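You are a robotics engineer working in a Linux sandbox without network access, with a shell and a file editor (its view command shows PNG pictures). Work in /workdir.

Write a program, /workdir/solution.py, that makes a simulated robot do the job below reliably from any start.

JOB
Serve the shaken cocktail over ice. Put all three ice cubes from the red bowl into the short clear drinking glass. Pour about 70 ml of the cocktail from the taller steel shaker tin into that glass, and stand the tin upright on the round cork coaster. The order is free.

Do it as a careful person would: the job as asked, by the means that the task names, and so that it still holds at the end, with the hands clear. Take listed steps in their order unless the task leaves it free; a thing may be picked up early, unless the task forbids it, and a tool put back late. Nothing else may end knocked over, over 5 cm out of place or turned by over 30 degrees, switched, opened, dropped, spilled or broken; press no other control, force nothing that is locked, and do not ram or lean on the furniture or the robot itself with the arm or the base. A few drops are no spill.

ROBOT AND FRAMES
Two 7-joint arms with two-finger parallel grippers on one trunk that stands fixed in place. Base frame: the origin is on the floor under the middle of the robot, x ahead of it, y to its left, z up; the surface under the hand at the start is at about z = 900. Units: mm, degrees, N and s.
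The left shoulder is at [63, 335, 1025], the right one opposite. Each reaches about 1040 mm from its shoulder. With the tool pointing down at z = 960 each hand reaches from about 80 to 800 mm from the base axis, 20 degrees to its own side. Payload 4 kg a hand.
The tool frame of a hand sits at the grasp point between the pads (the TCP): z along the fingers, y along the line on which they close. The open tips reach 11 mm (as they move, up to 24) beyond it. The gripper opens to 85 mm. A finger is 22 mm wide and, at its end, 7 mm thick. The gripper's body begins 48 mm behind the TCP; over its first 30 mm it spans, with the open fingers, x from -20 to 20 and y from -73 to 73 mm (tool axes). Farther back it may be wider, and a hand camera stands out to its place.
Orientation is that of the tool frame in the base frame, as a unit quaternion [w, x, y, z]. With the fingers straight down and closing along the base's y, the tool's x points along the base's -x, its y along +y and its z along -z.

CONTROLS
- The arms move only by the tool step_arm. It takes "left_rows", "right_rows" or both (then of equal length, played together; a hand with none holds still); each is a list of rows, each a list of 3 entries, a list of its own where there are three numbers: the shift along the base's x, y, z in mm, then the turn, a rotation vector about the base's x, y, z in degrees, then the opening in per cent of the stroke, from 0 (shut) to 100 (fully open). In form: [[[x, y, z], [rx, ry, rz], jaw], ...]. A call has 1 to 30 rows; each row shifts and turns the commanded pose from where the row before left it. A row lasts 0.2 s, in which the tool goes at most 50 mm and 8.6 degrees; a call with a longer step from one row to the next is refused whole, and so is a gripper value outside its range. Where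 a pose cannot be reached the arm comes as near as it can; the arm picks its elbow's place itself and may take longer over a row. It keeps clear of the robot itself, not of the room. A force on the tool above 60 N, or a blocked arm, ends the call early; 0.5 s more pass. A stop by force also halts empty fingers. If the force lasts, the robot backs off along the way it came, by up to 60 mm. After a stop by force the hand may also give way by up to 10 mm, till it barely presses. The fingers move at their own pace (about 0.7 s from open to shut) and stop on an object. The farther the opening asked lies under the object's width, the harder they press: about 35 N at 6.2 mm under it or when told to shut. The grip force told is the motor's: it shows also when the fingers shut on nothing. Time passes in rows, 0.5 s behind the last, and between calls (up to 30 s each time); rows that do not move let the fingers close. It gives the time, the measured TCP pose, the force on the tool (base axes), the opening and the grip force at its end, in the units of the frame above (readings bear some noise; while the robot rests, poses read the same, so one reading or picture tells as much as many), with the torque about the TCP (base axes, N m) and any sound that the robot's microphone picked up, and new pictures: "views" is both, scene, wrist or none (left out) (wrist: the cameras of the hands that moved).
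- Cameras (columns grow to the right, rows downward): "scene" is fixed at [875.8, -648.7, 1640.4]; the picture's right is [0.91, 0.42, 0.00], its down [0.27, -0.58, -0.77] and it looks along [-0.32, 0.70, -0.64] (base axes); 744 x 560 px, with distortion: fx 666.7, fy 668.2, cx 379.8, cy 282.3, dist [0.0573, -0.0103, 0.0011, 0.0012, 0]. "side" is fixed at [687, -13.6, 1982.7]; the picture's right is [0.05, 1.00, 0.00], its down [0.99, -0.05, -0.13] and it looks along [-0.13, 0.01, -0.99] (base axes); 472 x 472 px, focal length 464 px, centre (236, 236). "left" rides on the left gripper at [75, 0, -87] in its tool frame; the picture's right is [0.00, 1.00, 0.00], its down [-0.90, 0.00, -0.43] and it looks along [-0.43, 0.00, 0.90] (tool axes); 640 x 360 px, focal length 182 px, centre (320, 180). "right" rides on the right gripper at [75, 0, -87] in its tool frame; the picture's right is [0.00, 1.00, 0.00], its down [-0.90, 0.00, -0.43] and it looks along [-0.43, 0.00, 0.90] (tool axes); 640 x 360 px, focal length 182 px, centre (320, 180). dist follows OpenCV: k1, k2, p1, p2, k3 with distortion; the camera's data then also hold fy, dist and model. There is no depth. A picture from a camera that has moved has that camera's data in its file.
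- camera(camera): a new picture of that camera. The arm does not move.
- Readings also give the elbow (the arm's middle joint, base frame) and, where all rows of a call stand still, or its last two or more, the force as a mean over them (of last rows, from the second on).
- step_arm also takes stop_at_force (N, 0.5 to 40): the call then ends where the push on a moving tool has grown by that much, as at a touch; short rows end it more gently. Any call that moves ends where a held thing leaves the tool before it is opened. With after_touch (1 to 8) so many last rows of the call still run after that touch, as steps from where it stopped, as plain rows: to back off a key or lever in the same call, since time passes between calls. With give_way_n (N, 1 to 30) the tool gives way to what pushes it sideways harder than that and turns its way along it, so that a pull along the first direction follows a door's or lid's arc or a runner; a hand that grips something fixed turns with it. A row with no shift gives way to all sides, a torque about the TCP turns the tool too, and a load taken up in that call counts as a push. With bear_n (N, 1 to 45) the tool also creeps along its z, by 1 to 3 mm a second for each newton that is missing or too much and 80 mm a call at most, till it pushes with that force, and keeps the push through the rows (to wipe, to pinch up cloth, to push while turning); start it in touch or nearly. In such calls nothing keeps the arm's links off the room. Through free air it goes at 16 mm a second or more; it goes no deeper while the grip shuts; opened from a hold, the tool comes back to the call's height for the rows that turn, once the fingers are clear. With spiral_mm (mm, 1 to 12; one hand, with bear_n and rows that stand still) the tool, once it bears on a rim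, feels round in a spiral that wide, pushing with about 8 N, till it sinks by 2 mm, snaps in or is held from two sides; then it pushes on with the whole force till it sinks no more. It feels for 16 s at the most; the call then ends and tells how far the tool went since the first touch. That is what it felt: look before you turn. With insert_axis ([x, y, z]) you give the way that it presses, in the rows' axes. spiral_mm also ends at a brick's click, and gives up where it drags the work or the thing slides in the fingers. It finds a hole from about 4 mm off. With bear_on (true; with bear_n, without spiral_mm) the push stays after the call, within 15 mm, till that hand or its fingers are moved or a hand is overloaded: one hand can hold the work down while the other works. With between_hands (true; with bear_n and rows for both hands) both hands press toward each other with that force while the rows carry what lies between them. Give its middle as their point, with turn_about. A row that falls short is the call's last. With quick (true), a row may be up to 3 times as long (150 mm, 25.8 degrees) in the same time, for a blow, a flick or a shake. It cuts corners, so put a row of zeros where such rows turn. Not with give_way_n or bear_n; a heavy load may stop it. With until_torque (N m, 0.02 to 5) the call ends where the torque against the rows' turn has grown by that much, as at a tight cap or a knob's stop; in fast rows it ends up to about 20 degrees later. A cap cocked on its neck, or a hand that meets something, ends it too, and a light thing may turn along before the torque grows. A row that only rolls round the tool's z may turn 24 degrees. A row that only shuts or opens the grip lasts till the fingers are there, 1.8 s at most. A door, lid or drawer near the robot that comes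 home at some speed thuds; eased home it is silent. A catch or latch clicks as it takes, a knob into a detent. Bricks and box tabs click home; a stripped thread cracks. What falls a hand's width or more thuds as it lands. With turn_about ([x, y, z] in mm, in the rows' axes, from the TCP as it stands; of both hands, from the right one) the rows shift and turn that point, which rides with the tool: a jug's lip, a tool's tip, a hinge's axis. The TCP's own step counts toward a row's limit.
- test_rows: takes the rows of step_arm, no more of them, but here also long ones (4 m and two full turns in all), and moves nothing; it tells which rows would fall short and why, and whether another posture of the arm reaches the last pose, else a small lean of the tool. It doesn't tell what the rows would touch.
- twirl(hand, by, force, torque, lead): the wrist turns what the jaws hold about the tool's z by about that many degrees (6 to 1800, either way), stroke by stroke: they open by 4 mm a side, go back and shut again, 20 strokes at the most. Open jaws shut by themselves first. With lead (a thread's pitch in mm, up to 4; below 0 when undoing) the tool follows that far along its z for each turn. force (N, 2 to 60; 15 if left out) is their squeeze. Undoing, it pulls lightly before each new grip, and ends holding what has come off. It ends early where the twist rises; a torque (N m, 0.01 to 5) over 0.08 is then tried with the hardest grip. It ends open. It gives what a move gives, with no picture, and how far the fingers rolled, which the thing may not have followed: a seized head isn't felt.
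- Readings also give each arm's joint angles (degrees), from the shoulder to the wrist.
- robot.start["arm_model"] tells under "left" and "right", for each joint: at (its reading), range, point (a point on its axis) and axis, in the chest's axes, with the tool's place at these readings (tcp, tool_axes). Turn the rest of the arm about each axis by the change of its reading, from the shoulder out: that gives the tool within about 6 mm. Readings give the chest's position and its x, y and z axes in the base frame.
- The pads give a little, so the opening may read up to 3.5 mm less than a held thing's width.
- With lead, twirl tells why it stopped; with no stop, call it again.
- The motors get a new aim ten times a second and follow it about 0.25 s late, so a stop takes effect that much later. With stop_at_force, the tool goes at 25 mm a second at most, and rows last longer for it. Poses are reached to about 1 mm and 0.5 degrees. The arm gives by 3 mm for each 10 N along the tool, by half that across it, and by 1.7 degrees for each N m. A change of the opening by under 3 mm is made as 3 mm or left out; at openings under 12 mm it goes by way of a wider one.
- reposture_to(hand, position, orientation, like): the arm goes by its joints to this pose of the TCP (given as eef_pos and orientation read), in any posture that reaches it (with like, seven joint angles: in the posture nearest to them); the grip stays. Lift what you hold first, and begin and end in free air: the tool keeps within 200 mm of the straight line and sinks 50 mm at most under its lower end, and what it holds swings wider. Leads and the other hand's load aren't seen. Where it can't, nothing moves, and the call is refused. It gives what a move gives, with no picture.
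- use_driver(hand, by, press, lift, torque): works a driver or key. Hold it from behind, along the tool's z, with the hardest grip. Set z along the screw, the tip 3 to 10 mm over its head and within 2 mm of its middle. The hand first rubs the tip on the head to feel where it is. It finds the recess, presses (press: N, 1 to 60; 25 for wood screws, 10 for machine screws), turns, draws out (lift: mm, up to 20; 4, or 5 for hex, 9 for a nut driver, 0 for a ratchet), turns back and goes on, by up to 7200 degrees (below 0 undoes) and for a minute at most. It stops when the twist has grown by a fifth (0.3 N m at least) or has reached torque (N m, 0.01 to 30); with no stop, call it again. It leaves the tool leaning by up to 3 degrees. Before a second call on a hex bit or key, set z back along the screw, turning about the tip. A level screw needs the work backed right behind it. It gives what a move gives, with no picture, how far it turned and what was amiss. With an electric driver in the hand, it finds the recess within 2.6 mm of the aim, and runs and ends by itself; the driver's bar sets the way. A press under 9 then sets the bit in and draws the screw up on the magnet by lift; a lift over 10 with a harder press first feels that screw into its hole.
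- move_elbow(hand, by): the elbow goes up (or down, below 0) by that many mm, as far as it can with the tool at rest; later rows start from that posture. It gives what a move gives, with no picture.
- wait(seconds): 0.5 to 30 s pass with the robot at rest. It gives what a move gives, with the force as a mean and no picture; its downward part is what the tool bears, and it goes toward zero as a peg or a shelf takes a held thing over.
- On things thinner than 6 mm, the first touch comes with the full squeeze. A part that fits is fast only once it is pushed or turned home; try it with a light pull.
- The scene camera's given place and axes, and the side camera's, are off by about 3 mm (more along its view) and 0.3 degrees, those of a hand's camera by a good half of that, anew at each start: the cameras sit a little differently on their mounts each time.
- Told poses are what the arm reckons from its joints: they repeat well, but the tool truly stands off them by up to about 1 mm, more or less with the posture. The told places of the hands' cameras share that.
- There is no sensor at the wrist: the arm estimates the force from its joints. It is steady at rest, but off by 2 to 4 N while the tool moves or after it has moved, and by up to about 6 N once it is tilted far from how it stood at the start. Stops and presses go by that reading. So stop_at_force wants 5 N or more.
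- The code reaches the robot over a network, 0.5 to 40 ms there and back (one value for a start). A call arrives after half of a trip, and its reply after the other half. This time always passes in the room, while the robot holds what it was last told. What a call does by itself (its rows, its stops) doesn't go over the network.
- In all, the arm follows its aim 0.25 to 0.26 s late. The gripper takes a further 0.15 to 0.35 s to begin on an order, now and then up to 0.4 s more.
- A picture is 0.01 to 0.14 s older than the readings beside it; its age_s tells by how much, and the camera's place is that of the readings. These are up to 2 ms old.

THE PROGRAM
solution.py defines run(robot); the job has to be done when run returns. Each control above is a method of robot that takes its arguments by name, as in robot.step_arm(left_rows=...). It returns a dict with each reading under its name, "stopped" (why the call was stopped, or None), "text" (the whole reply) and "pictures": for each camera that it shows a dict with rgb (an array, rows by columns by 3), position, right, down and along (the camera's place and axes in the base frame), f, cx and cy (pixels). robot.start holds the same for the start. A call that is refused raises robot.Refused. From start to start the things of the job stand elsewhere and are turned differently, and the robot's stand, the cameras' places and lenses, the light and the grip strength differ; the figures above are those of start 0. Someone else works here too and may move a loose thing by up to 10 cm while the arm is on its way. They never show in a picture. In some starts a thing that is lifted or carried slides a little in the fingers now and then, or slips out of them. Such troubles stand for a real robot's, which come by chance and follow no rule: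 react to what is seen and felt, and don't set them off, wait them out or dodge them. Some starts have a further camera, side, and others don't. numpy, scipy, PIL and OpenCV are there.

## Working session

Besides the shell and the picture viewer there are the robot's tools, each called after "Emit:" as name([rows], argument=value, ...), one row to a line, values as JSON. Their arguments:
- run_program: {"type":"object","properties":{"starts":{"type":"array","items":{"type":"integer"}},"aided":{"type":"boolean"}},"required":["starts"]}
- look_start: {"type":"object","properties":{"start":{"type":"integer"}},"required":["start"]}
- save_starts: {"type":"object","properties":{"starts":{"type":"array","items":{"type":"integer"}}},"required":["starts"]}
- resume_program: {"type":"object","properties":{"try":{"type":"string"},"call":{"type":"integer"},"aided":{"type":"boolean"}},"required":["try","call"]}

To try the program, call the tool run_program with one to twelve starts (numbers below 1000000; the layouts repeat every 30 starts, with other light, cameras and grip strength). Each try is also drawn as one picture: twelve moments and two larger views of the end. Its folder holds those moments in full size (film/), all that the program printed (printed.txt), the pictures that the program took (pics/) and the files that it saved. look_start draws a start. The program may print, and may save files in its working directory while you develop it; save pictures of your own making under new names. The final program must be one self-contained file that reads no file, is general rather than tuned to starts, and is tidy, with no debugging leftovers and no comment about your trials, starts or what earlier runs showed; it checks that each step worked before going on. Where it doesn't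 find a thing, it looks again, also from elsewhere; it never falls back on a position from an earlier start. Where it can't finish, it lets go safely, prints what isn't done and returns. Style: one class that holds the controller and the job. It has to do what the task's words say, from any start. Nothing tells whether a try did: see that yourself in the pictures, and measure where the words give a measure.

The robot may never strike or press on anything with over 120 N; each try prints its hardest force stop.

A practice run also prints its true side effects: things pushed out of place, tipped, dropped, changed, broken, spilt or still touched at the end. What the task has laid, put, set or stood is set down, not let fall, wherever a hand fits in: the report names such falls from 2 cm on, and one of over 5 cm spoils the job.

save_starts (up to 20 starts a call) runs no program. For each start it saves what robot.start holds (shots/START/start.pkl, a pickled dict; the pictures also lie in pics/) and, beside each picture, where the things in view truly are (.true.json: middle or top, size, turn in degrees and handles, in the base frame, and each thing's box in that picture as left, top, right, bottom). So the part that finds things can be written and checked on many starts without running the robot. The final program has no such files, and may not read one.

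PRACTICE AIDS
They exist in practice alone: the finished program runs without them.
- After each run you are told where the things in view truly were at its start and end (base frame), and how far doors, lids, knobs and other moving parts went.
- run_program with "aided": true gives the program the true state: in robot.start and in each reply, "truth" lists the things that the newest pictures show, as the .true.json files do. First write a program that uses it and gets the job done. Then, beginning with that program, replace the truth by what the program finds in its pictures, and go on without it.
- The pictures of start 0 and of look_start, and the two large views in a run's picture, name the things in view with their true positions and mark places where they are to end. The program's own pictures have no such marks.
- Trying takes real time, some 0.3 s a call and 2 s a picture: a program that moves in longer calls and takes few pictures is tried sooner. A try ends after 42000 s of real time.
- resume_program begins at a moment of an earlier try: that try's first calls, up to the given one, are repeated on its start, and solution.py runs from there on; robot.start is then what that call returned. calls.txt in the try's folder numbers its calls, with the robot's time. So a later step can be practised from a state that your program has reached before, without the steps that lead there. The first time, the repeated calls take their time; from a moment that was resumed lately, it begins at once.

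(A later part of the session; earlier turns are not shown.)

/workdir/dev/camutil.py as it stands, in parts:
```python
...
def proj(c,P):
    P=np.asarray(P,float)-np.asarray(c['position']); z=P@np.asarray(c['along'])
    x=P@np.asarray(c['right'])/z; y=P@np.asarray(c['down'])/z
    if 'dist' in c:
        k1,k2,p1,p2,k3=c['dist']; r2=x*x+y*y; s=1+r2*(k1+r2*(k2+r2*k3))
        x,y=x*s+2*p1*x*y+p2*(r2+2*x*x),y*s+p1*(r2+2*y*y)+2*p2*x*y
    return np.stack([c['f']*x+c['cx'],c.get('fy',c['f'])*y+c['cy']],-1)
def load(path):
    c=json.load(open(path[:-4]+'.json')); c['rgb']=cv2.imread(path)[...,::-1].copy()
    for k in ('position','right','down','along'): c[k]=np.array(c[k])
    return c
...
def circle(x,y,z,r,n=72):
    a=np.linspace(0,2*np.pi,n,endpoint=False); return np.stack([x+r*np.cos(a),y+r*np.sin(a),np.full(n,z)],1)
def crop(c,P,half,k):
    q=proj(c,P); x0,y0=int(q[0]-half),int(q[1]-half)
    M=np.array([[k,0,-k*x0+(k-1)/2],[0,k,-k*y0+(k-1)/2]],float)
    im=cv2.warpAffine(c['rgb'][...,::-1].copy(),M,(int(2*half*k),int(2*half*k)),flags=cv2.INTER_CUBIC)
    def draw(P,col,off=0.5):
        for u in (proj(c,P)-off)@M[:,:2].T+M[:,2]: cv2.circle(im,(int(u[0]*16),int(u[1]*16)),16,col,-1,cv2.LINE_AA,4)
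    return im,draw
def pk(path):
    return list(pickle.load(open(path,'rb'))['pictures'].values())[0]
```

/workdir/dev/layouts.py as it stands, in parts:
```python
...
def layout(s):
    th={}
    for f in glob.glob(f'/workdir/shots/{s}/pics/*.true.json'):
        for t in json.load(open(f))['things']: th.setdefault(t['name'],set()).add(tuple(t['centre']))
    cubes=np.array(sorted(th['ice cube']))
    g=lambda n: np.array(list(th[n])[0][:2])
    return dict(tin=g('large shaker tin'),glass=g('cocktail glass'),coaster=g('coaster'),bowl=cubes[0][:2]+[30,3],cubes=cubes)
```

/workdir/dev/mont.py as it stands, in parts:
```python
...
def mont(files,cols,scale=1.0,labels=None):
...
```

View /workdir/view/a.png

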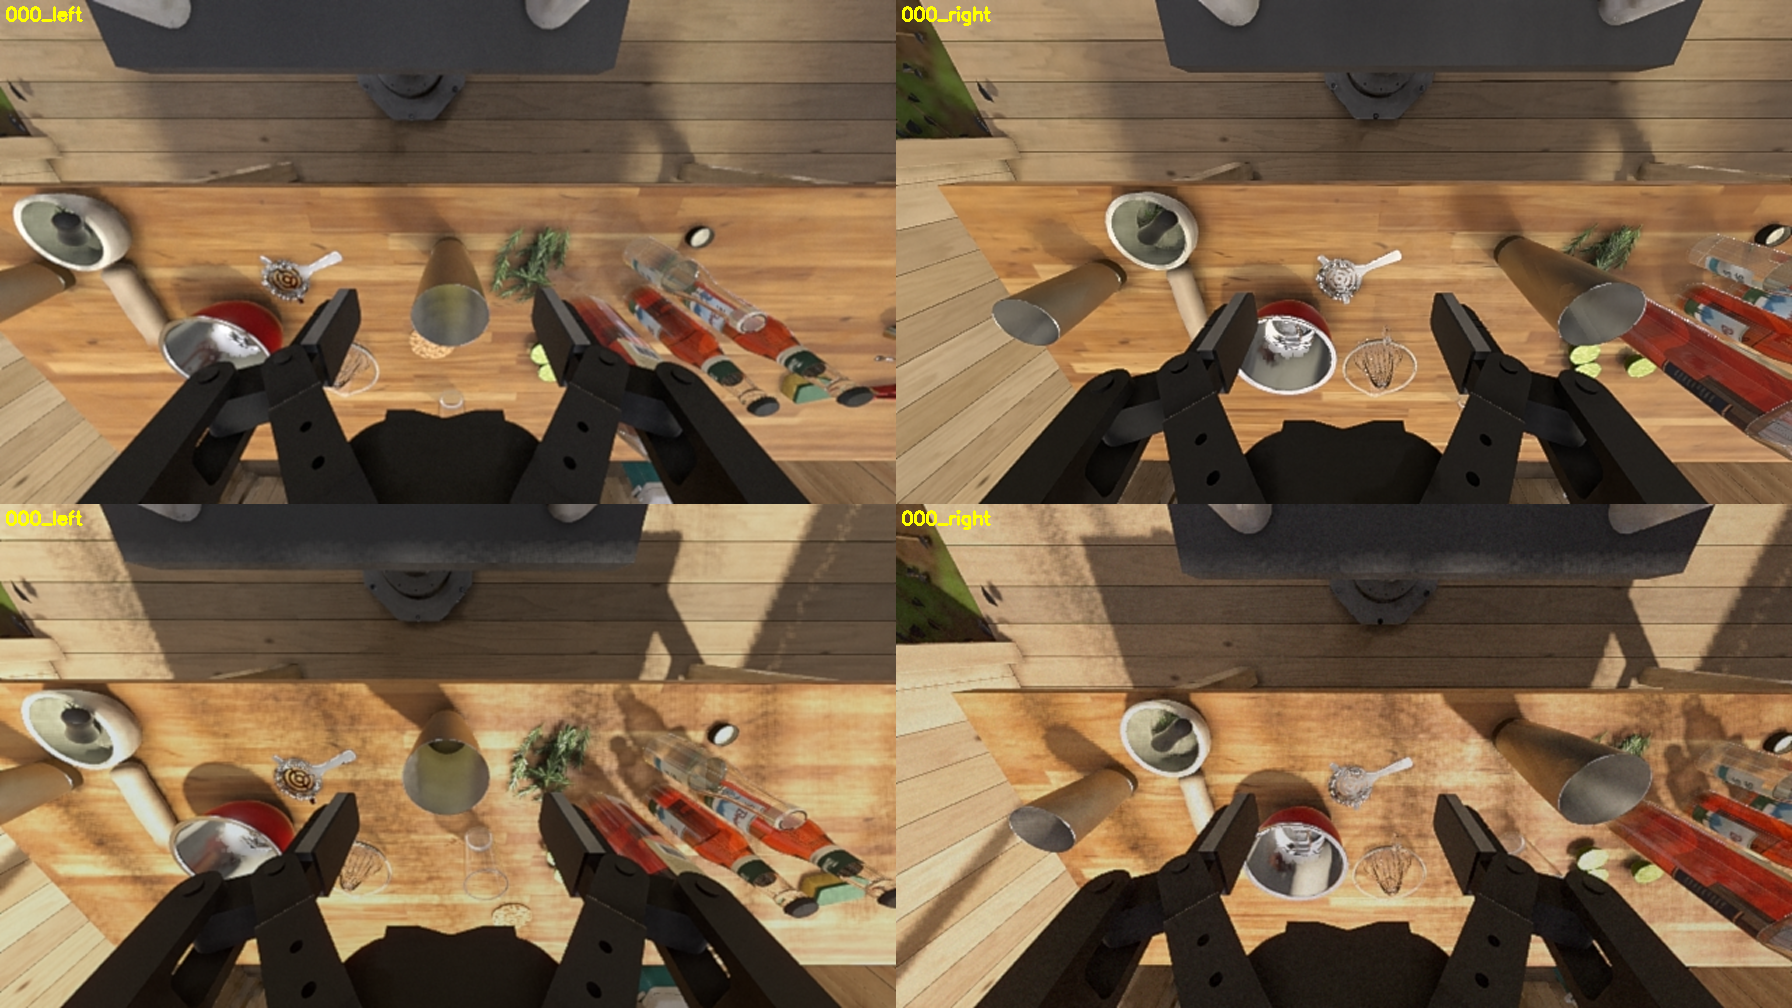

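```bash
cd /workdir && python3 - <<'E'
import pickle,numpy as np,json
np.set_printoptions(precision=2,suppress=True,linewidth=160)
d=pickle.load(open('shots/0/start.pkl','rb'))
print([k for k in d])
for h in ('left','right'):
    m=d['arm_model'][h]
    for j in range(7): print(h,j,m['at'][j],m['range'][j],np.array(m['point'][j]),np.array(m['axis'][j]))
    print(m['tcp'],m['tool_axes'])
for s in range(0,40):
    d=pickle.load(open(f'shots/{s}/start.pkl','rb'))
    print(s,d['left_eef_pos'],d['right_eef_pos'],np.round(d['right_joint angles']),np.round(d['pictures']['scene']['position']),d['pictures']['scene']['rgb'].shape[:2],round(d['pictures']['scene']['f']),round(d['pictures']['left']['f']),d['chest position'])
print({k:(v if k!='rgb' else v.shape) for k,v in d['pictures']['left'].items()})
print({k:(v if k!='rgb' else v.shape) for k,v in d['pictures']['scene'].items()})
E
```

```text
['stopped', 'text', 'time', 'left_eef_pos', 'left_orientation', 'left_ft_force', 'left_ft_torque', 'left_grip_width', 'left_finger_force', 'left_joint angles', 'left_elbow', 'right_eef_pos', 'right_orientation', 'right_ft_force', 'right_ft_torque', 'right_grip_width', 'right_finger_force', 'right_joint angles', 'right_elbow', 'chest position', 'chest axes', 'pictures', 'arm_model']
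left 0 28.53 [-175.0, 175.0] [  60.   330.  -128.4] [ 0.  0. -1.]
left 1 4.64 [-126.0, 126.0] [ 62.6 334.7   0. ] [0.48 0.88 0.  ]
left 2 -3.59 [-175.0, 175.0] [ 80.6 332.2 209.7] [ 0.07 -0.04  1.  ]
left 3 68.5 [2.0, 145.0] [ 92.1 318.7 419.4] [ 0.53  0.85 -0.01]
left 4 0.3 [-175.0, 175.0] [257.8 207.5 479.9] [ 0.81 -0.51  0.29]
left 5 106.87 [-117.0, 117.0] [343.7 153.6 510.7] [ 0.53  0.85 -0.  ]
left 6 147.93 [-175.0, 175.0] [343.6 153.5 343.2] [-0. -0. -1.]
[343.6, 153.5, 201.2] [[-1.0, -0.0009, 0.0001], [-0.0009, 1.0, -0.0001], [-0.0001, -0.0001, -1.0]]
right 0 29.5 [-175.0, 175.0] [  60.  -330.  -128.4] [0. 0. 1.]
right 1 6.2 [-126.0, 126.0] [  62.6 -334.7    0. ] [-0.49  0.87  0.  ]
right 2 -4.09 [-175.0, 175.0] [  85.6 -329.   209.1] [-0.09 -0.05 -0.99]
right 3 66.7 [2.0, 145.0] [ 101.8 -312.5  418.3] [-0.55  0.83  0.01]
right 4 0.51 [-175.0, 175.0] [ 264.5 -197.5  479.7] [-0.8  -0.53 -0.29]
right 5 107.13 [-117.0, 117.0] [ 348.9 -141.6  510.9] [-0.55  0.83 -0.  ]
right 6 146.5 [-175.0, 175.0] [ 348.9 -141.5  343.5] [-0.  0.  1.]
[348.9, -141.6, 201.4] [[-1.0, 0.0014, -0.0002], [0.0014, 1.0, -0.0007], [0.0002, -0.0007, -1.0]]
0 [343.2, 153.4, 1226.2] [348.9, -141.4, 1226.1] [ 30.   6.  -4.  67.   0. 107. 146.] [ 876. -649. 1640.] (560, 744) 667 182 [-0.0, 0.1, 1024.8]
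1 [352.1, 133.9, 1226.3] [327.5, -184.5, 1226.7] [ 31.   0.   2.  73.   0. 107. 152.] [ 724. -723. 1595.] (560, 744) 641 182 [-0.0, -0.1, 1024.8]
2 [355.5, 122.5, 1226.1] [337.6, -164.8, 1226.2] [ 29.   3.  -1.  70.   0. 107. 150.] [ 667. -628. 1672.] (560, 744) 552 182 [-0.0, -0.0, 1024.8]
3 [352.4, 131.8, 1226.2] [325.8, -188.9, 1226.2] [ 34.  -0.   7.  74.   0. 107. 152.] [ 302.  495. 1801.] (560, 744) 621 182 [-0.1, 0.0, 1024.7]
4 [355.7, 121.9, 1226.0] [343.1, -154.5, 1226.1] [ 28.   4.  -4.  69.   0. 107. 148.] [ 638. -720. 1574.] (560, 744) 593 182 [-0.1, -0.1, 1025.1]
5 [350.4, 137.9, 1225.5] [337.7, -165.3, 1225.7] [ 30.   3.  -0.  70.   0. 107. 150.] [1046. -398. 1709.] (560, 744) 660 182 [0.0, -0.0, 1024.8]
6 [344.4, 151.2, 1250.4] [345.3, -149.7, 1226.0] [ 29.   5.  -4.  68.   0. 107. 148.] [ 536. -611. 1755.] (560, 744) 670 182 [0.1, 0.0, 1024.9]
7 [349.8, 138.3, 1226.2] [350.1, -137.6, 1226.2] [ 30.   7.  -4.  66.   0. 107. 146.] [1083. -158. 1658.] (560, 744) 581 182 [0.0, 0.0, 1024.8]
8 [360.7, 106.8, 1226.1] [331.1, -179.1, 1225.7] [ 31.   1.   2.  72.  -0. 107. 151.] [1188. -278. 1669.] (560, 744) 595 182 [0.1, 0.1, 1024.7]
9 [348.1, 142.9, 1225.7] [360.1, -108.3, 1249.4] [ 34.  12.  -3.  56.   1. 113. 143.] [ 491.  602. 1789.] (560, 744) 609 182 [0.0, -0.2, 1024.9]
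10 [362.9, 98.4, 1226.1] [313.5, -207.3, 1226.2] [ 78.  -6.  46.  77.   4. 107. 149.] [ 709.  494. 1791.] (560, 744) 550 182 [0.1, 0.1, 1024.8]
11 [344.1, 151.4, 1225.9] [340.5, -160.2, 1257.6] [ 29.   5.  -2.  62.   0. 113. 149.] [ 944. -566. 1602.] (560, 744) 668 182 [-0.0, -0.1, 1024.8]
12 [323.8, 191.2, 1225.9] [364.9, -90.4, 1225.9] [ 36.  12.  -2.  59.   0. 108. 142.] [ 403.  607. 1794.] (560, 744) 582 182 [-0.0, 0.1, 1024.8]
13 [364.7, 91.1, 1226.2] [340.3, -160.0, 1225.9] [ 29.   4.  -2.  70.   0. 107. 149.] [1116. -776. 2006.] (560, 744) 754 182 [-0.0, 0.0, 1025.0]
14 [341.6, 157.2, 1226.2] [359.9, -111.7, 1256.9] [ 32.  12.  -6.  54.   1. 114. 143.] [ 331.  774. 2102.] (560, 744) 754 182 [-0.0, 0.1, 1024.8]
15 [360.4, 108.2, 1226.0] [340.7, -159.6, 1226.2] [ 29.   4.  -3.  69.   0. 107. 149.] [ 972. -452. 1705.] (560, 744) 664 182 [-0.1, 0.2, 1024.8]
16 [355.0, 125.4, 1226.3] [339.0, -160.8, 1225.5] [ 29.   4.  -3.  70.   0. 107. 149.] [1067.  406. 1852.] (560, 744) 494 182 [-0.0, 0.1, 1024.8]
17 [350.1, 137.4, 1226.2] [352.3, -131.6, 1225.8] [ 31.   7.  -3.  65.   0. 107. 146.] [ 426.  526. 1725.] (560, 744) 572 182 [0.0, -0.0, 1024.8]
18 [359.2, 111.5, 1225.6] [349.7, -141.2, 1226.3] [ 30.   6.  -4.  67.   1. 107. 147.] [ 765. -580. 1706.] (560, 744) 620 182 [0.1, -0.0, 1024.6]
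19 [355.7, 121.2, 1225.9] [313.4, -571.6, 1226.0] [ -15.    7.   35.   67.   -4.  107. -131.] [ 602.  421. 1902.] (560, 744) 459 182 [-0.0, 0.0, 1024.9]
20 [357.9, 116.5, 1226.8] [289.2, -594.8, 1226.1] [ -25.    7.   29.   67.   -3.  107. -127.] [ 567.  446. 1812.] (560, 744) 534 182 [0.0, 0.1, 1024.8]
21 [353.9, 127.7, 1226.1] [345.1, -150.6, 1226.1] [ 29.   5.  -4.  68.   0. 107. 148.] [ 846. -696. 1567.] (560, 744) 632 182 [0.0, -0.1, 1024.7]
22 [358.4, 114.1, 1252.3] [329.7, -180.7, 1225.9] [ 28.   1.  -1.  72.   0. 107. 151.] [ 818.  503. 1820.] (560, 744) 575 182 [0.1, -0.1, 1024.7]
23 [341.3, 156.8, 1226.8] [318.3, -565.9, 1226.3] [ -14.    7.   35.   67.   -4.  107. -132.] [ 710.  484. 1782.] (560, 744) 468 182 [0.0, 0.0, 1024.7]
24 [361.6, 103.7, 1226.4] [269.3, -610.6, 1226.0] [ -47.    7.    8.   66.   -1.  107. -125.] [ 546.  381. 1898.] (560, 744) 593 182 [0.2, -0.1, 1024.8]
25 [323.5, 191.4, 1226.2] [359.7, -108.9, 1225.8] [ 34.  10.  -3.  62.   0. 108. 143.] [1023. -435. 1714.] (560, 744) 620 182 [0.2, -0.2, 1024.7]
26 [342.4, 153.7, 1226.1] [358.2, -114.1, 1225.8] [ 32.  10.  -4.  63.   1. 108. 144.] [1038. -441. 1739.] (560, 744) 652 182 [0.0, -0.0, 1024.8]
27 [336.4, 168.6, 1226.6] [352.5, -132.1, 1225.7] [ 31.   7.  -3.  65.   0. 107. 146.] [ 425.  501. 1804.] (560, 744) 619 182 [0.0, 0.0, 1024.8]
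28 [342.9, 154.7, 1225.9] [344.4, -151.6, 1225.9] [ 28.   5.  -4.  68.   0. 107. 148.] [ 704.  588. 1764.] (560, 744) 552 182 [-0.1, 0.1, 1024.7]
29 [348.8, 140.0, 1225.7] [343.8, -152.5, 1249.4] [ 30.   6.  -2.  63.   0. 111. 148.] [ 616. -748. 1536.] (560, 744) 662 182 [0.0, 0.0, 1024.7]
30 [336.3, 167.3, 1225.9] [325.2, -188.6, 1225.7] [ 30.  -0.   2.  74.   0. 107. 152.] [ 623.  488. 1821.] (560, 744) 569 182 [0.1, 0.0, 1024.8]
31 [347.9, 144.9, 1226.5] [326.9, -186.5, 1225.6] [ 28.   0.   0.  73.   0. 107. 152.] [ 824. -627. 2154.] (560, 744) 754 182 [-0.3, 0.1, 1024.8]
32 [349.4, 139.2, 1226.0] [294.5, -590.4, 1225.6] [ -37.    7.   14.   66.   -2.  107. -130.] [1020. -439. 1829.] (560, 744) 514 182 [-0.3, 0.2, 1024.9]
33 [362.0, 101.5, 1226.2] [333.0, -175.2, 1226.2] [ 32.   2.   2.  72.  -0. 107. 151.] [ 584.  451. 1846.] (560, 744) 619 182 [0.1, 0.1, 1024.9]
34 [346.0, 146.9, 1225.8] [322.6, -193.5, 1226.1] [ 43.  -1.  15.  74.   0. 107. 152.] [ 592. -598. 1738.] (560, 744) 610 182 [0.1, 0.0, 1024.8]
35 [369.3, 72.9, 1226.2] [291.3, -591.7, 1225.7] [ -31.    6.   21.   67.   -2.  107. -128.] [ 572.  375. 1882.] (560, 744) 497 182 [0.1, 0.1, 1024.8]
36 [330.9, 178.3, 1225.8] [335.6, -169.4, 1226.3] [ 30.   2.  -0.  71.   0. 107. 150.] [ 757. -500. 1815.] (560, 744) 680 182 [0.1, -0.1, 1024.8]
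37 [358.8, 113.6, 1225.9] [344.5, -150.6, 1226.4] [ 29.   5.  -3.  68.   0. 107. 148.] [ 699. -515. 1748.] (560, 744) 556 182 [0.0, -0.0, 1024.9]
38 [360.5, 105.3, 1225.9] [339.8, -160.8, 1226.5] [ 28.   4.  -3.  70.   0. 107. 149.] [ 797. -616. 1728.] (560, 744) 573 182 [-0.2, -0.1, 1024.8]
39 [345.1, 150.1, 1226.7] [341.8, -157.7, 1225.5] [ 31.   4.  -0.  69.   0. 107. 149.] [ 658. -955. 1800.] (560, 744) 754 182 [-0.0, -0.0, 1024.9]
{'position': array([ 269.5,  149.4, 1314.3]), 'right': array([-0.,  1., -0.]), 'down': array([0.9 , 0.  , 0.43]), 'along': array([ 0.43, -0.  , -0.9 ]), 'f': 182.5, 'cx': 320.0, 'cy': 180.0, 'age_s': 0.043, 'rgb': (360, 640, 3)}
{'position': array([ 658.2, -955.2, 1799.6]), 'right': array([0.98, 0.18, 0.  ]), 'down': array([ 0.11, -0.58, -0.81]), 'along': array([-0.15,  0.79, -0.59]), 'f': 754.1, 'cx': 379.8, 'cy': 282.3, 'fy': 755.8, 'dist': array([ 0.06, -0.01,  0.  ,  0.  ,  0.  ]), 'model': 'radial', 'age_s': 0.027, 'rgb': (560, 744, 3)}
```

```bash
cd /workdir && python3 - <<'E'
import sys; sys.path.insert(0,'dev')
from camutil import *; from mont import mont
ims=[]
for n in ('b66','b80_1','b82_2','i0a'):
    c=pk(f'runs/009_start17/{n}.pkl'); ims.append(c['rgb'][...,::-1].copy())
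cv2.imwrite('view/a.png',mont(ims,2,1.4))
E
```

```text
(no output)
```

View /workdir/view/a.png

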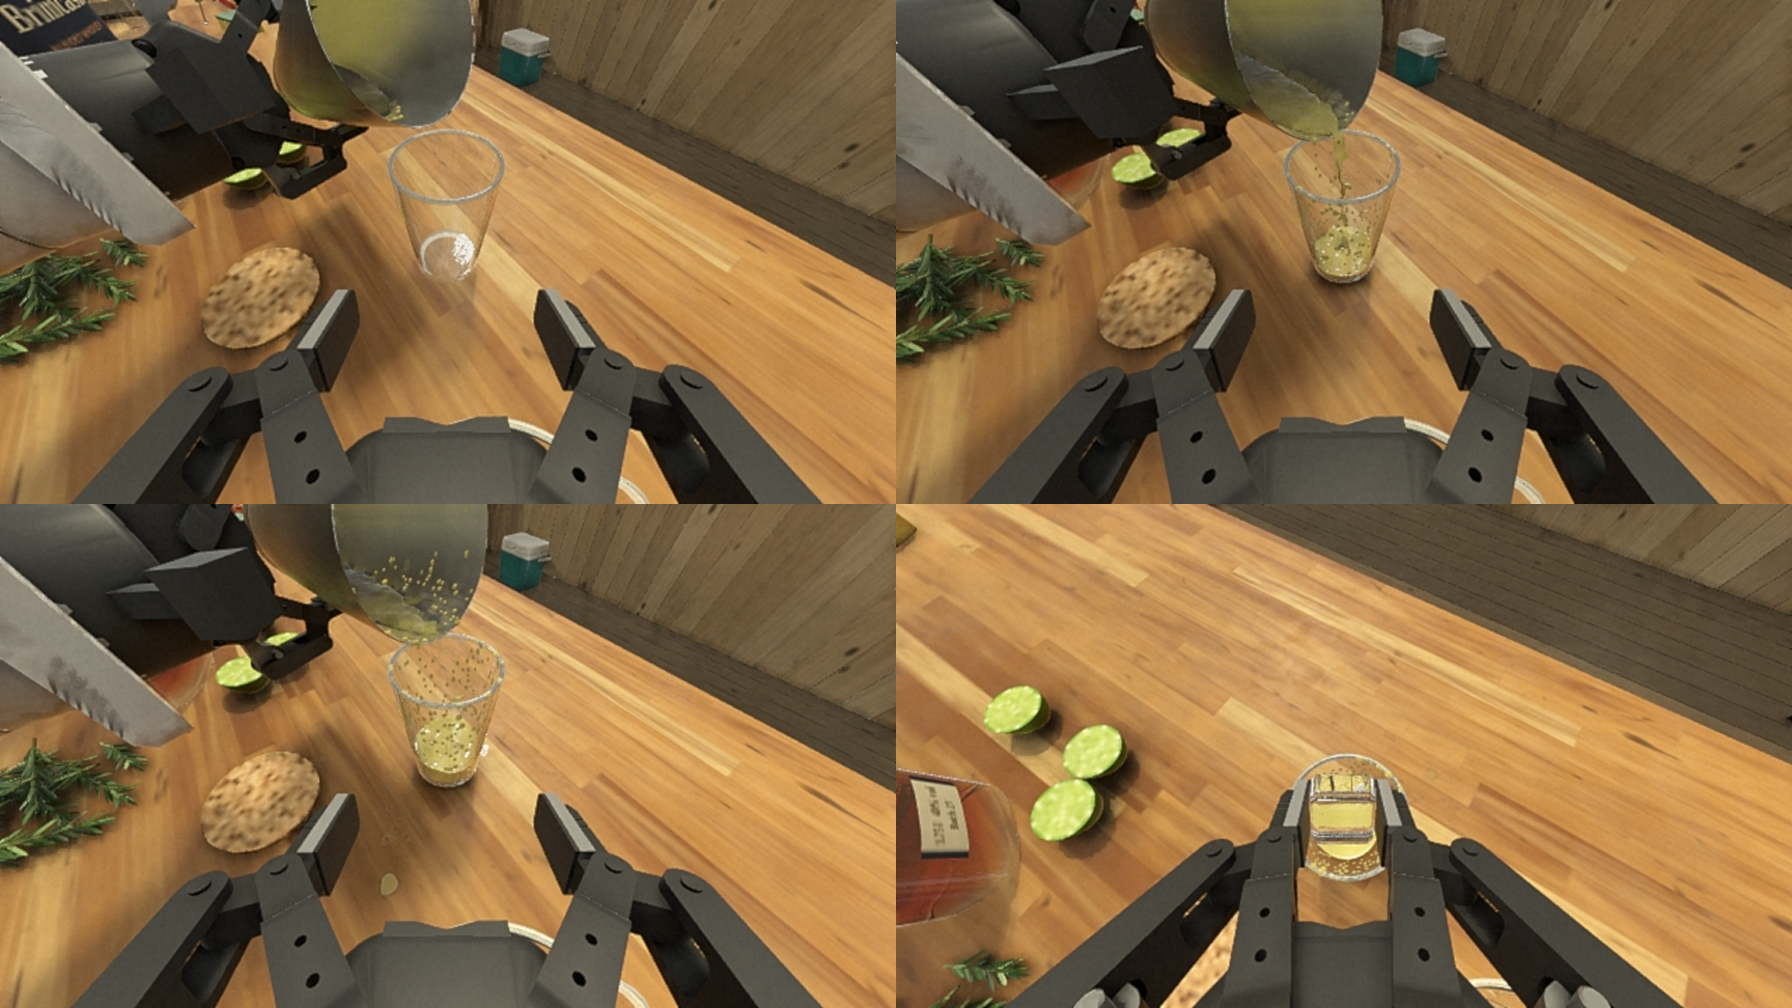

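```bash
cd /workdir && cat > dev/hull0.py <<'E'
import sys; sys.path.insert(0,'/workdir/dev')
from camutil import *; from layouts import layout; from mont import mont
X=np.arange(150,1100,8.);Y=np.arange(-750,800,8.)
def sample(c,F,P):
    q=(proj(c,P)-0.5).astype(np.float32); h,w=F.shape[:2]
    ok=((P-c['position'])@c['along']>30)&(q[...,0]>1)&(q[...,0]<w-2)&(q[...,1]>1)&(q[...,1]<h-2)
    return cv2.remap(F,q[...,0],q[...,1],cv2.INTER_LINEAR,borderMode=cv2.BORDER_REPLICATE),ok
def grid(z): return np.stack(np.broadcast_arrays(X[:,None],Y[None,:],z),-1)
def wood(c):
    rgb=cv2.GaussianBlur(c['rgb'].astype(np.float32),(0,0),1.0)
    hsv=cv2.cvtColor(rgb/255,cv2.COLOR_RGB2HSV)
    S,ok=sample(c,hsv,grid(900.)); ok&=(S[...,1]>0.2)&(S[...,2]>0.25)&(np.abs(Y)<400)[None]&((X>350)&(X<950))[:,None]
    h,s,v=np.median(S[ok],0)
    return ((hsv[...,0]>h-10)&(hsv[...,0]<h+22)&(hsv[...,1]>0.5*s)&(hsv[...,2]>0.3*v)).astype(np.float32)
if __name__=='__main__':
  ims=[];ms=[]
  for s in range(0,24):
    d=pickle.load(open(f'/workdir/shots/{s}/start.pkl','rb'));L=layout(s)
    out=np.zeros((len(X),len(Y),3),np.uint8)
    for ch,names in enumerate([('scene','side','left','right'),('scene','left','right')]):
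        free=np.zeros((len(X),len(Y)),bool);seen=np.zeros(free.shape,int)
        for n in names:
            c=d['pictures'][n];W=wood(c)
            for z in (950.,990.,1030.):
                S,ok=sample(c,W,grid(z)); free|=ok&(S>0.5)
            seen+=ok
        out[...,ch+1]=255*~free
    out=cv2.resize(out,None,fx=2,fy=2,interpolation=cv2.INTER_NEAREST)
    for k,r in dict(tin=47,glass=38,coaster=50,bowl=92).items(): cv2.circle(out,(int((L[k][1]-Y[0])/4),int((L[k][0]-X[0])/4)),r//4,(255,128,0),1)
    b=L['bowl']+[-25,677]; cv2.circle(out,(int((b[1]-Y[0])/4),int((b[0]-X[0])/4)),13,(255,0,255),1)
    b=L['bowl']+[-167,743]; cv2.circle(out,(int((b[1]-Y[0])/4),int((b[0]-X[0])/4)),8,(255,0,255),1)
    ims.append(out)
  cv2.imwrite('/workdir/view/a.png',mont(ims,4,1,list(range(24))))
E
python3 dev/hull0.py
```

```text
(no output)
```

View /workdir/view/a.png

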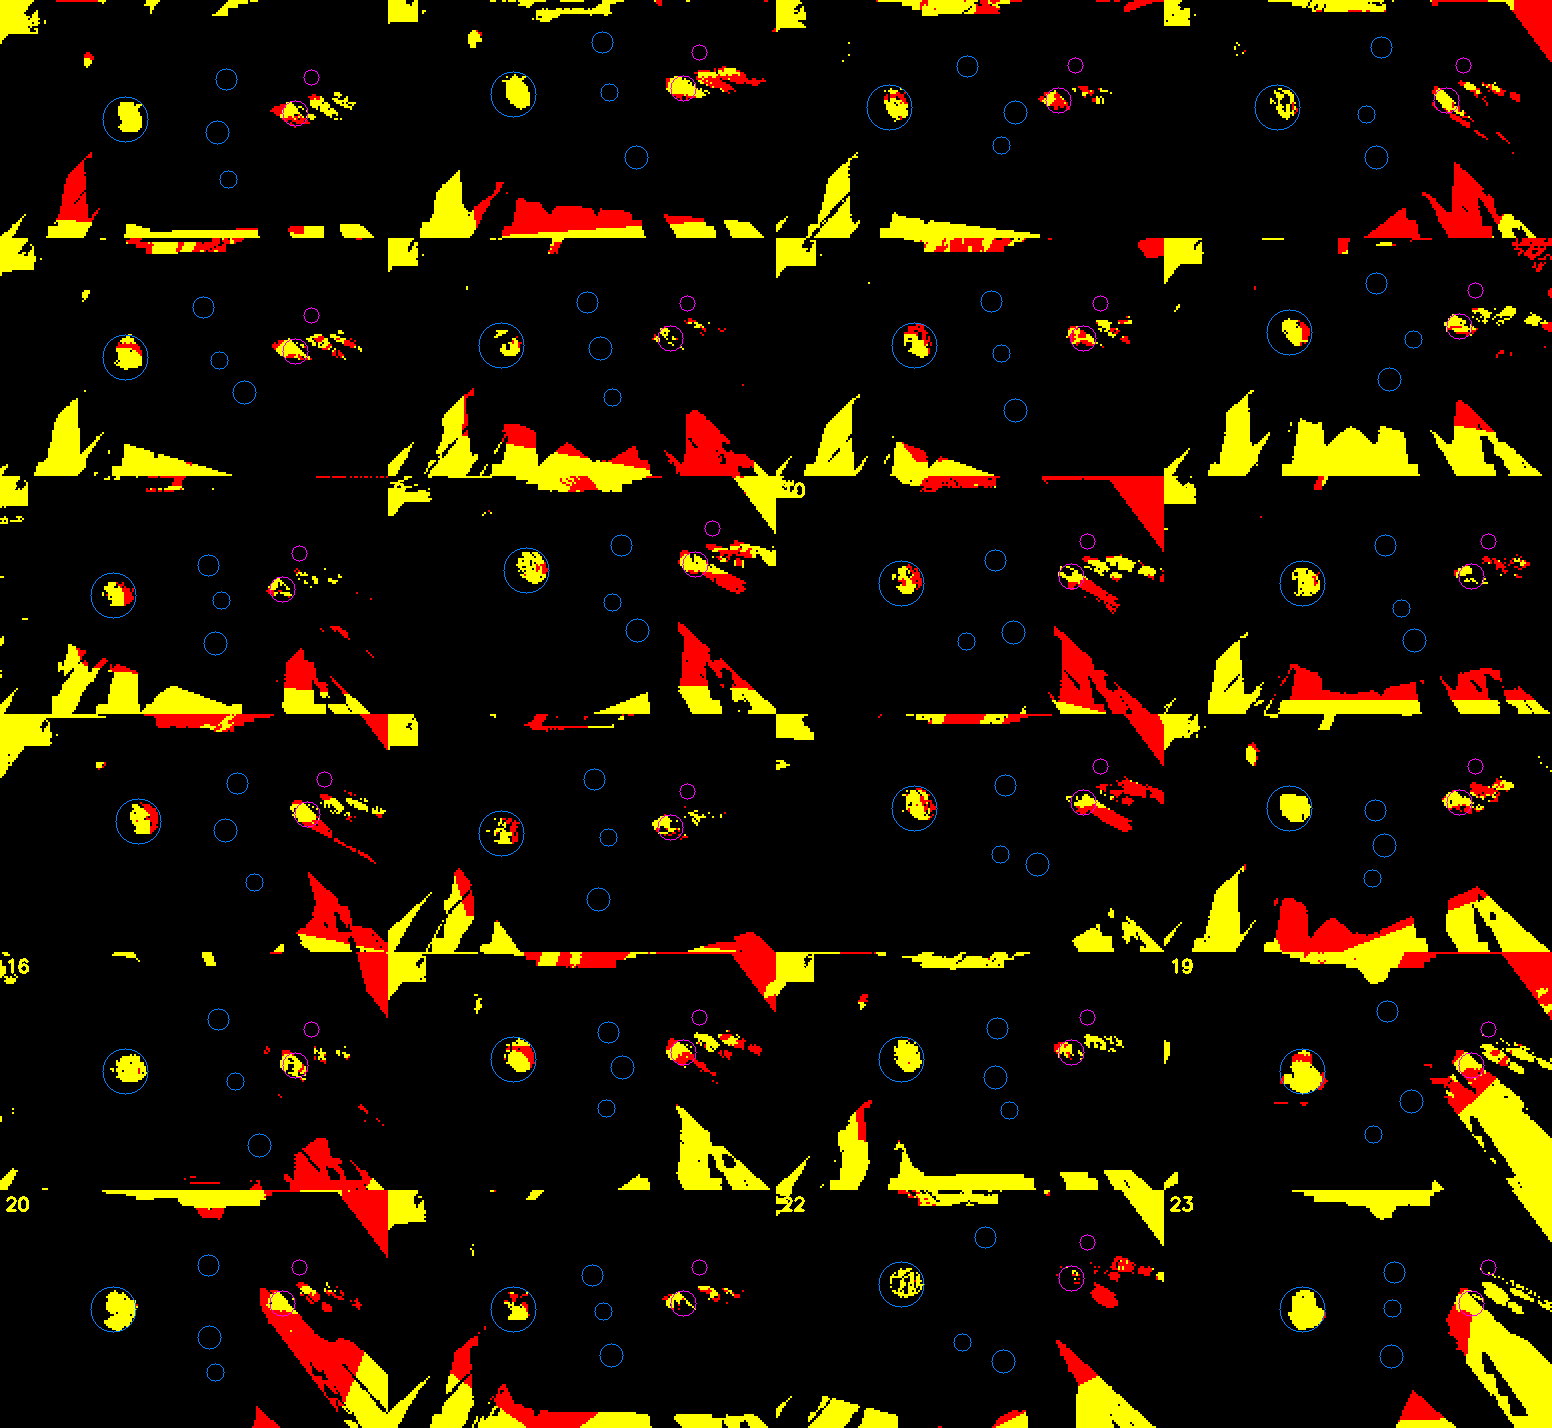

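```bash
cd /workdir && cat > dev/job1.py <<'E'
import itertools

import cv2
import numpy as np
from scipy.spatial.transform import Rotation

TABLE = 900.0
UP = np.array([0.0, 0.0, 1.0])
TOOL_AXES = np.array([[0, 0, 1], [0, -1, 0], [1, 0, 0]], float)
UPPER_ARM, FOREARM, HAND_LENGTH = 420.0, 313.0, 310.0
HAND_BALLS = np.array([(-5, 42, 0, 16), (-5, -42, 0, 16), (-58, 48, 0, 26), (-58, -48, 0, 26), (-85, 0, 0, 40),
                       (-100, 0, -30, 30), (-95, 0, 70, 32), (-148, 0, 45, 32), (-135, 0, 0, 42), (-175, 0, 0, 45),
                       (-220, 0, 0, 46), (-265, 0, 0, 46), (-310, 0, 0, 52)], float)
TIN_BALLS = np.array([(0, 0, 20, 36), (0, 0, 65, 40), (0, 0, 110, 45), (0, 0, 155, 52)], float)
TIN_HEIGHT, TIN_RADIUS, GRIP_HEIGHT = 178.0, 47.0, 92.0
GLASS_RIM = TABLE + 115
CARRY = GLASS_RIM + 35
TALL = TABLE + 340


def frame(at, heading=0.0, pitch=0.0, roll=0.0, point=(0, 0, 0)):
    """The pose that puts its own `point` on `at`; x runs along the heading, pitched down, rolled about the heading."""
    pose = np.eye(4)
    pose[:3, :3] = Rotation.from_euler("ZXY", [heading, roll, pitch], degrees=True).as_matrix()
    pose[:3, 3] = np.asarray(at, float) - pose[:3, :3] @ point
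    return pose


def moved(pose, shift):
    pose = pose.copy()
    pose[:3, 3] += shift
    return pose


def ahead(heading):
    return np.array([np.cos(np.radians(heading)), np.sin(np.radians(heading)), 0.0])


def gap(start, end):
    """Shift and rotation vector (degrees) from one pose to another."""
    return end[:3, 3] - start[:3, 3], Rotation.from_matrix(end[:3, :3] @ start[:3, :3].T).as_rotvec(degrees=True)


def between(route, stride=40.0, turn=12.0):
    """Evenly spaced poses along a route of poses, without the first."""
    poses = []
    for start, end in zip(route, route[1:]):
        shift, twist = gap(start, end)
        count = int(np.ceil(max(np.linalg.norm(shift) / stride, np.linalg.norm(twist) / turn, 1e-3)))
        part = np.arange(1, count + 1)[:, None] / count
        leg = np.tile(np.eye(4), (count, 1, 1))
        leg[:, :3, :3] = Rotation.from_rotvec(part * twist, degrees=True).as_matrix() @ start[:3, :3]
        leg[:, :3, 3] = start[:3, 3] + part * shift
        poses.append(leg)
    return np.concatenate(poses)


def unit(vectors):
    return vectors / np.linalg.norm(vectors, axis=-1, keepdims=True)


class Trouble(Exception):
    pass


class Bartender:
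    def __init__(self, robot):
        self.robot = robot
        self.readings = dict(robot.start)
        self.opening = {"left": 85.0, "right": 85.0}
        chest = np.array(robot.start["chest position"])
        self.shoulder = {hand: chest + robot.start["arm_model"][hand]["point"][1] for hand in self.opening}
        self.places = {}
        self.grip = None
        self.tall = np.zeros((0, 2))

    # Moving

    def note(self, reply):
        self.readings.update(reply)
        return reply

    def pose(self, hand):
        w, x, y, z = self.readings[f"{hand}_orientation"]
        pose = np.eye(4)
        pose[:3, :3] = Rotation.from_quat([x, y, z, w]).as_matrix() @ TOOL_AXES
        pose[:3, 3] = self.readings[f"{hand}_eef_pos"]
        return pose

    def rows(self, hand, poses):
        jaw = min(100.0, self.opening[hand] / 0.85)
        return [[part.tolist() for part in gap(*pair)] + [jaw] for pair in zip([self.pose(hand), *poses], poses)]

    def move(self, hand, *route, speed=150.0, turn=35.0, **options):
        """Follows the route; returns why the move was stopped, or None."""
        rows = self.rows(hand, between([self.pose(hand), *route], speed / 5, turn / 5))
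        for first in range(0, len(rows), 30):
            reply = self.note(self.robot.step_arm(**{f"{hand}_rows": rows[first:first + 30]}, **options))
            if reply["stopped"]:
                return reply["stopped"]
        shift, twist = gap(self.pose(hand), route[-1])
        if np.linalg.norm(shift) > 8 or np.linalg.norm(twist) > 4:
            return "it fell short"
        return None

    def travel(self, hand, *route, **options):
        why = self.move(hand, *route, **options)
        if why:
            raise Trouble(f"the {hand} hand didn't get through: {why}")

    def set_fingers(self, hand, opening):
        self.opening[hand] = opening
        self.note(self.robot.step_arm(**{f"{hand}_rows": self.rows(hand, [self.pose(hand)]) * 3}))
        return self.readings[f"{hand}_grip_width"]

    def reposture(self, hand, pose, like):
        x, y, z, w = Rotation.from_matrix(pose[:3, :3] @ TOOL_AXES).as_quat()
        self.note(self.robot.reposture_to(hand=hand, position=pose[:3, 3].tolist(), orientation=[w, x, y, z], like=like))

    # Planning

    def limb(self, hand, poses):
        """Balls (x, y, z, radius) that cover the arm and its load at these poses, and its joints' ease in mm."""
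        fingers, shoulder = poses[:, :3, 0], self.shoulder[hand]
        wrist = poses[:, :3, 3] - HAND_LENGTH * fingers
        span = np.linalg.norm(wrist - shoulder, axis=1, keepdims=True)
        out = (wrist - shoulder) / span
        across = unit(np.cross(UP, out))
        along = (UPPER_ARM ** 2 - FOREARM ** 2 + span ** 2) / (2 * span)
        elbow = shoulder + along * out + np.sqrt(np.maximum(UPPER_ARM ** 2 - along ** 2, 0)) * np.cross(out, across)
        forearm = unit(wrist - elbow)
        bend = np.degrees(np.arccos(np.clip((forearm * fingers).sum(1), -1, 1)))
        cocked = (np.cross(forearm, across) * fingers).sum(1) * (1 if hand == "left" else -1)
        unflipped = np.degrees(np.arcsin(np.clip(np.hypot((across * fingers).sum(1), np.maximum(cocked, 0)), 0, 1)))
        ease = np.min([span[:, 0] - 250, 722 - span[:, 0], 4 * (114 - bend), 4 * (unflipped - 8)], axis=0)
        balls = HAND_BALLS
        if hand == "left" and self.grip is not None:
            tin = np.linalg.inv(self.grip)
            balls = np.vstack([balls, np.c_[TIN_BALLS[:, :3] @ tin[:3, :3].T + tin[:3, 3], TIN_BALLS[:, 3]]])
        centres = np.einsum("nij,kj->nki", poses[:, :3, :3], balls[:, :3]) + poses[:, None, :3, 3]
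        centres = np.concatenate([centres, wrist[:, None] + np.linspace(0.2, 1, 5)[:, None] * (elbow - wrist)[:, None]], 1)
        radii = np.broadcast_to(np.r_[balls[:, 3], [52] * 5], centres.shape[:2])
        return np.dstack([centres, radii]).reshape(-1, 4), ease.min()

    def leeway(self, hand, route, posts, others):
        """The least room in mm that a route leaves to the joints' limits, upright posts and other balls."""
        balls, room = self.limb(hand, between(route))
        posts = np.array([(-40, 0, 45, 2500), *posts, *((x, y, 12, TALL) for x, y in self.tall)])
        beside = np.linalg.norm(balls[:, None, :2] - posts[:, :2], axis=2) - posts[:, 2]
        above = balls[:, None, 2] - posts[:, 3]
        apart = np.hypot(np.maximum(beside, 0), np.maximum(above, 0)) + np.minimum(np.maximum(beside, above), 0)
        room = min(room, (apart.min(1) - balls[:, 3]).min())
        if len(others):
            room = min(room, (np.linalg.norm(balls[:, None, :3] - others[:, :3], axis=2) - others[:, 3] - balls[:, 3:]).min())
        return room

    def post(self, name):
        radius, height = {"tin": (47, 184), "glass": (38, 115), "bowl": (93, 97)}[name]
        return (*self.places[name], radius, TABLE + height)

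    def rank(self, hand, options, avoid, others=(), start=None):
        """Sorts (route, merit, label) options by merit and by the room they leave; gives (score, room, route, label)."""
        posts = [self.post(name) for name in avoid]
        start = self.pose(hand) if start is None else start
        ranked = []
        for route, merit, label in options:
            room = self.leeway(hand, [start, *route], posts, others)
            ranked.append((merit - 30 * np.exp(-max(room, -200) / 20), room, route, label))
        return sorted(ranked, key=lambda entry: -entry[0])

    def grasp_options(self):
        for heading in range(-60, 95, 5):
            grasp = frame([*self.places["tin"], TABLE], heading) @ frame((-3, 0, GRIP_HEIGHT), pitch=10)
            back = -ahead(heading)
            route = [moved(grasp, 80 * back + 150 * UP), moved(grasp, 70 * back + 70 * UP),
                     moved(grasp, 60 * back - 15 * UP), moved(grasp, 10 * back - 15 * UP), grasp]
            yield route, -0.05 * abs(heading - 35), heading

    def pour_pose(self, heading, tilt):
        lift = np.interp(tilt, [0, 45, 66, 78], [CARRY + TIN_HEIGHT - GLASS_RIM, 55, 19, 13])
        short = np.interp(tilt, [0, 45, 66], [30, 25, 18])
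        lip = np.array([*self.places["glass"], GLASS_RIM + lift]) + short * ahead(heading + 90)
        return frame(lip, heading, roll=tilt, point=(0, -TIN_RADIUS, TIN_HEIGHT)) @ self.grip

    def pour_options(self):
        for heading in range(-60, 95, 5):
            yield [self.pour_pose(heading, tilt) for tilt in (0, 45, 66, 86)], -0.05 * abs(heading), heading

    def watch_options(self, target):
        for heading, pitch, back, height in itertools.product(range(0, 125, 10), (25, 35, 45, 55), (95, 125), (1022, 1055)):
            watch = frame(np.array([*target, height]) - back * ahead(heading), heading, pitch)
            eye = (watch @ (-87, 0, 75, 1))[:3]
            level, rim = np.array([*target, TABLE + 34]) - eye, np.array([*target, GLASS_RIM]) + 38 * ahead(heading) - eye
            if np.degrees(np.arctan2(-rim[2], np.hypot(*rim[:2]))) < pitch - 14:
                continue
            yield [moved(watch, (0, 0, 1150 - height)), watch], 6000 * np.hypot(*level[:2]) / (level @ level), (heading, pitch, back, height)

    def place_options(self, target, height):
        for heading in range(-60, 95, 5):
            down = frame([*target, height], heading) @ self.grip
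            clear = moved(down, -55 * ahead(heading))
            yield [moved(down, (CARRY - height) * UP), down, clear, moved(clear, 170 * UP)], -0.03 * abs(heading - 10), heading

    def drop_options(self):
        for heading, pitch in itertools.product(range(-30, 100, 10), range(30, 95, 5)):
            depth, shift = np.interp(pitch, [30, 50, 70], [2, 7, 14]), np.interp(pitch, [30, 70], [8, 0])
            tips = np.array([*self.places["glass"], GLASS_RIM - depth]) + shift * ahead(heading)
            release = frame(tips, heading, pitch, point=(22, 0, 0))
            yield [moved(release, 45 * UP), release], 0.15 * pitch - 0.03 * abs(heading - 30), (heading, pitch)
E
cat > dev/plan0.py <<'E'
import sys,time; sys.path.insert(0,'/workdir/dev')
from job1 import *
import pickle; from layouts import layout
import kin
class R: pass
def truetall(bowl):
    a=np.linspace(0,2*np.pi,16,endpoint=False); c=np.c_[np.cos(a),np.sin(a)]
    return np.vstack([bowl+[-25,677]+45*c,bowl+[-167,743]+22*c[::2],bowl+[-50,780]+30*c[::2]])
if __name__=='__main__':
  rng=np.random.default_rng(int(sys.argv[1]))
  for s in range(30):
    r=R(); r.start=pickle.load(open(f'/workdir/shots/{s}/start.pkl','rb')); b=Bartender(r); L=layout(s)
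    b.places={k:L[k] for k in ('tin','glass','coaster','bowl')}; b.tall=truetall(L['bowl'])
    t=time.time()
    g=b.rank('left',b.grasp_options(),['glass','bowl'],start=frame((430,120,1230),25,10))[0]
    b.grip=frame((-3,0,GRIP_HEIGHT),pitch=10)
    lift=moved(g[2][-1],150*UP)
    P=b.rank('left',b.pour_options(),['bowl'],start=lift)
    best=None
    for p in P[:8]:
        o=b.limb('left',between(p[2],80,25))[0]
        w=b.rank('right',b.watch_options(L['glass']),['bowl','glass'],o,start=frame((450,-200,1220),25,45))[0]
        if best is None or p[0]+w[0]>best[0]: best=(p[0]+w[0],p,w)
    _,p,w=best
    pl=b.rank('left',b.place_options(L['coaster'],906),['glass','bowl'],start=p[2][0])[0]
    b.grip=None
    st=frame([*L['bowl'],1090],0,90)
    d0=b.rank('right',b.drop_options(),['tin'],start=st)[0]
    b.places['tin']=L['coaster']
    d1=b.rank('right',b.drop_options(),['tin'],start=st)[0]
    f=lambda e:f'{e[3]} r={e[1]:.0f}'
    print(s,'grasp',f(g),'| pour',f(p),'| watch',f(w),'| place',f(pl),'| drop',f(d0),f(d1),f'{time.time()-t:.1f}s')
E
python3 dev/plan0.py 0
```

```text
0 grasp 30 r=66 | pour 5 r=84 | watch (60, 25, 125, 1022) r=53 | place 10 r=27 | drop (30, 30) r=27 (50, 30) r=8 3.4s
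1 grasp 40 r=-21 | pour 25 r=39 | watch (110, 25, 125, 1022) r=66 | place -5 r=30 | drop (40, 70) r=74 (30, 70) r=80 2.3s
2 grasp 30 r=18 | pour 15 r=47 | watch (80, 25, 125, 1022) r=67 | place 15 r=38 | drop (30, 45) r=68 (70, 40) r=38 2.6s
3 grasp 40 r=-8 | pour 0 r=52 | watch (60, 25, 125, 1022) r=65 | place -30 r=13 | drop (30, 70) r=73 (30, 70) r=73 2.2s
4 grasp 30 r=26 | pour -20 r=62 | watch (60, 25, 125, 1022) r=83 | place -20 r=26 | drop (30, 60) r=47 (30, 60) r=47 2.3s
5 grasp 35 r=14 | pour 10 r=66 | watch (70, 25, 125, 1022) r=67 | place 10 r=28 | drop (30, 40) r=52 (50, 40) r=37 2.5s
6 grasp 35 r=25 | pour 25 r=73 | watch (100, 25, 95, 1022) r=47 | place -15 r=27 | drop (50, 60) r=71 (30, 60) r=70 2.2s
7 grasp 40 r=-13 | pour 55 r=23 | watch (100, 25, 125, 1022) r=44 | place 15 r=19 | drop (40, 55) r=71 (40, 55) r=71 2.4s
8 grasp 25 r=79 | pour 45 r=50 | watch (90, 25, 125, 1022) r=44 | place 40 r=19 | drop (60, 65) r=20 (30, 60) r=52 2.2s
9 grasp 35 r=47 | pour 15 r=88 | watch (90, 25, 125, 1022) r=58 | place -20 r=19 | drop (30, 55) r=71 (30, 55) r=71 2.4s
10 grasp 30 r=72 | pour 0 r=110 | watch (70, 25, 125, 1022) r=49 | place 10 r=59 | drop (30, 45) r=74 (30, 45) r=74 2.5s
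11 grasp 35 r=40 | pour 0 r=67 | watch (60, 25, 125, 1022) r=67 | place -25 r=-10 | drop (40, 45) r=75 (30, 45) r=75 2.6s
12 grasp 35 r=48 | pour 10 r=64 | watch (60, 25, 125, 1022) r=52 | place 10 r=25 | drop (40, 30) r=5 (40, 30) r=0 2.9s
13 grasp 35 r=21 | pour 45 r=57 | watch (90, 25, 125, 1022) r=44 | place 15 r=19 | drop (30, 60) r=52 (30, 60) r=52 2.3s
14 grasp 35 r=48 | pour 0 r=108 | watch (80, 25, 125, 1022) r=70 | place -5 r=43 | drop (30, 45) r=83 (30, 45) r=74 2.4s
15 grasp 30 r=82 | pour 0 r=101 | watch (60, 25, 125, 1022) r=67 | place 10 r=32 | drop (30, 40) r=62 (60, 40) r=22 2.3s
16 grasp 35 r=35 | pour 50 r=53 | watch (90, 25, 125, 1022) r=37 | place 0 r=16 | drop (30, 50) r=47 (30, 50) r=47 2.2s
17 grasp 30 r=64 | pour 0 r=108 | watch (70, 25, 125, 1022) r=66 | place 10 r=34 | drop (20, 40) r=69 (60, 35) r=56 2.3s
18 grasp 30 r=54 | pour 10 r=84 | watch (70, 25, 125, 1022) r=67 | place 10 r=24 | drop (30, 35) r=47 (70, 35) r=-8 2.4s
19 grasp 40 r=16 | pour 0 r=68 | watch (60, 25, 125, 1022) r=50 | place 10 r=48 | drop (40, 30) r=30 (40, 30) r=30 2.4s
20 grasp 30 r=46 | pour 0 r=69 | watch (50, 25, 125, 1022) r=52 | place 10 r=25 | drop (30, 30) r=34 (50, 30) r=-8 2.5s
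21 grasp 30 r=61 | pour -25 r=71 | watch (60, 25, 125, 1022) r=77 | place -35 r=8 | drop (50, 65) r=24 (30, 65) r=46 2.0s
22 grasp 40 r=-12 | pour -5 r=42 | watch (70, 35, 125, 1022) r=58 | place -5 r=55 | drop (30, 50) r=91 (30, 50) r=91 2.0s
23 grasp 30 r=77 | pour -25 r=46 | watch (60, 25, 125, 1022) r=82 | place 40 r=20 | drop (90, 45) r=40 (30, 60) r=35 2.1s
24 grasp 35 r=31 | pour -5 r=82 | watch (50, 35, 125, 1055) r=59 | place 10 r=57 | drop (30, 45) r=39 (30, 45) r=39 2.2s
25 grasp 40 r=-1 | pour 0 r=63 | watch (60, 25, 125, 1022) r=55 | place -5 r=38 | drop (30, 45) r=75 (30, 45) r=75 2.2s
26 grasp 30 r=70 | pour 20 r=79 | watch (70, 35, 125, 1022) r=52 | place -5 r=30 | drop (70, 60) r=39 (30, 65) r=37 2.0s
27 grasp 30 r=56 | pour 45 r=51 | watch (90, 25, 125, 1022) r=44 | place 65 r=-12 | drop (50, 65) r=28 (30, 55) r=88 2.1s
28 grasp 40 r=0 | pour -5 r=53 | watch (50, 25, 125, 1022) r=59 | place 10 r=37 | drop (40, 30) r=46 (40, 30) r=46 2.4s
29 grasp 40 r=5 | pour 0 r=57 | watch (70, 25, 125, 1022) r=61 | place 10 r=48 | drop (30, 45) r=83 (30, 45) r=83 2.1s
```

```bash
cd /workdir && python3 - <<'E'
import sys; sys.path.insert(0,'dev')
from camutil import *; from mont import mont; from layouts import layout
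ims=[]
for s,n in ((27,'side'),(27,'scene'),(11,'side'),(11,'scene'),(7,'scene'),(26,'left')):
    d=pickle.load(open(f'shots/{s}/start.pkl','rb'));c=d['pictures'][n];b=layout(s)['bowl']+[-25,677]
    im,draw=crop(c,[*b,1030],100,2.8)
    for z in (900,1080): draw(circle(*b,z,57),(0,255,0))
    draw(circle(*b,1220,20,24),(0,255,255))
    ims.append(im)
cv2.imwrite('view/a.png',mont(ims,3,1))
E
```

```text
(no output)
```

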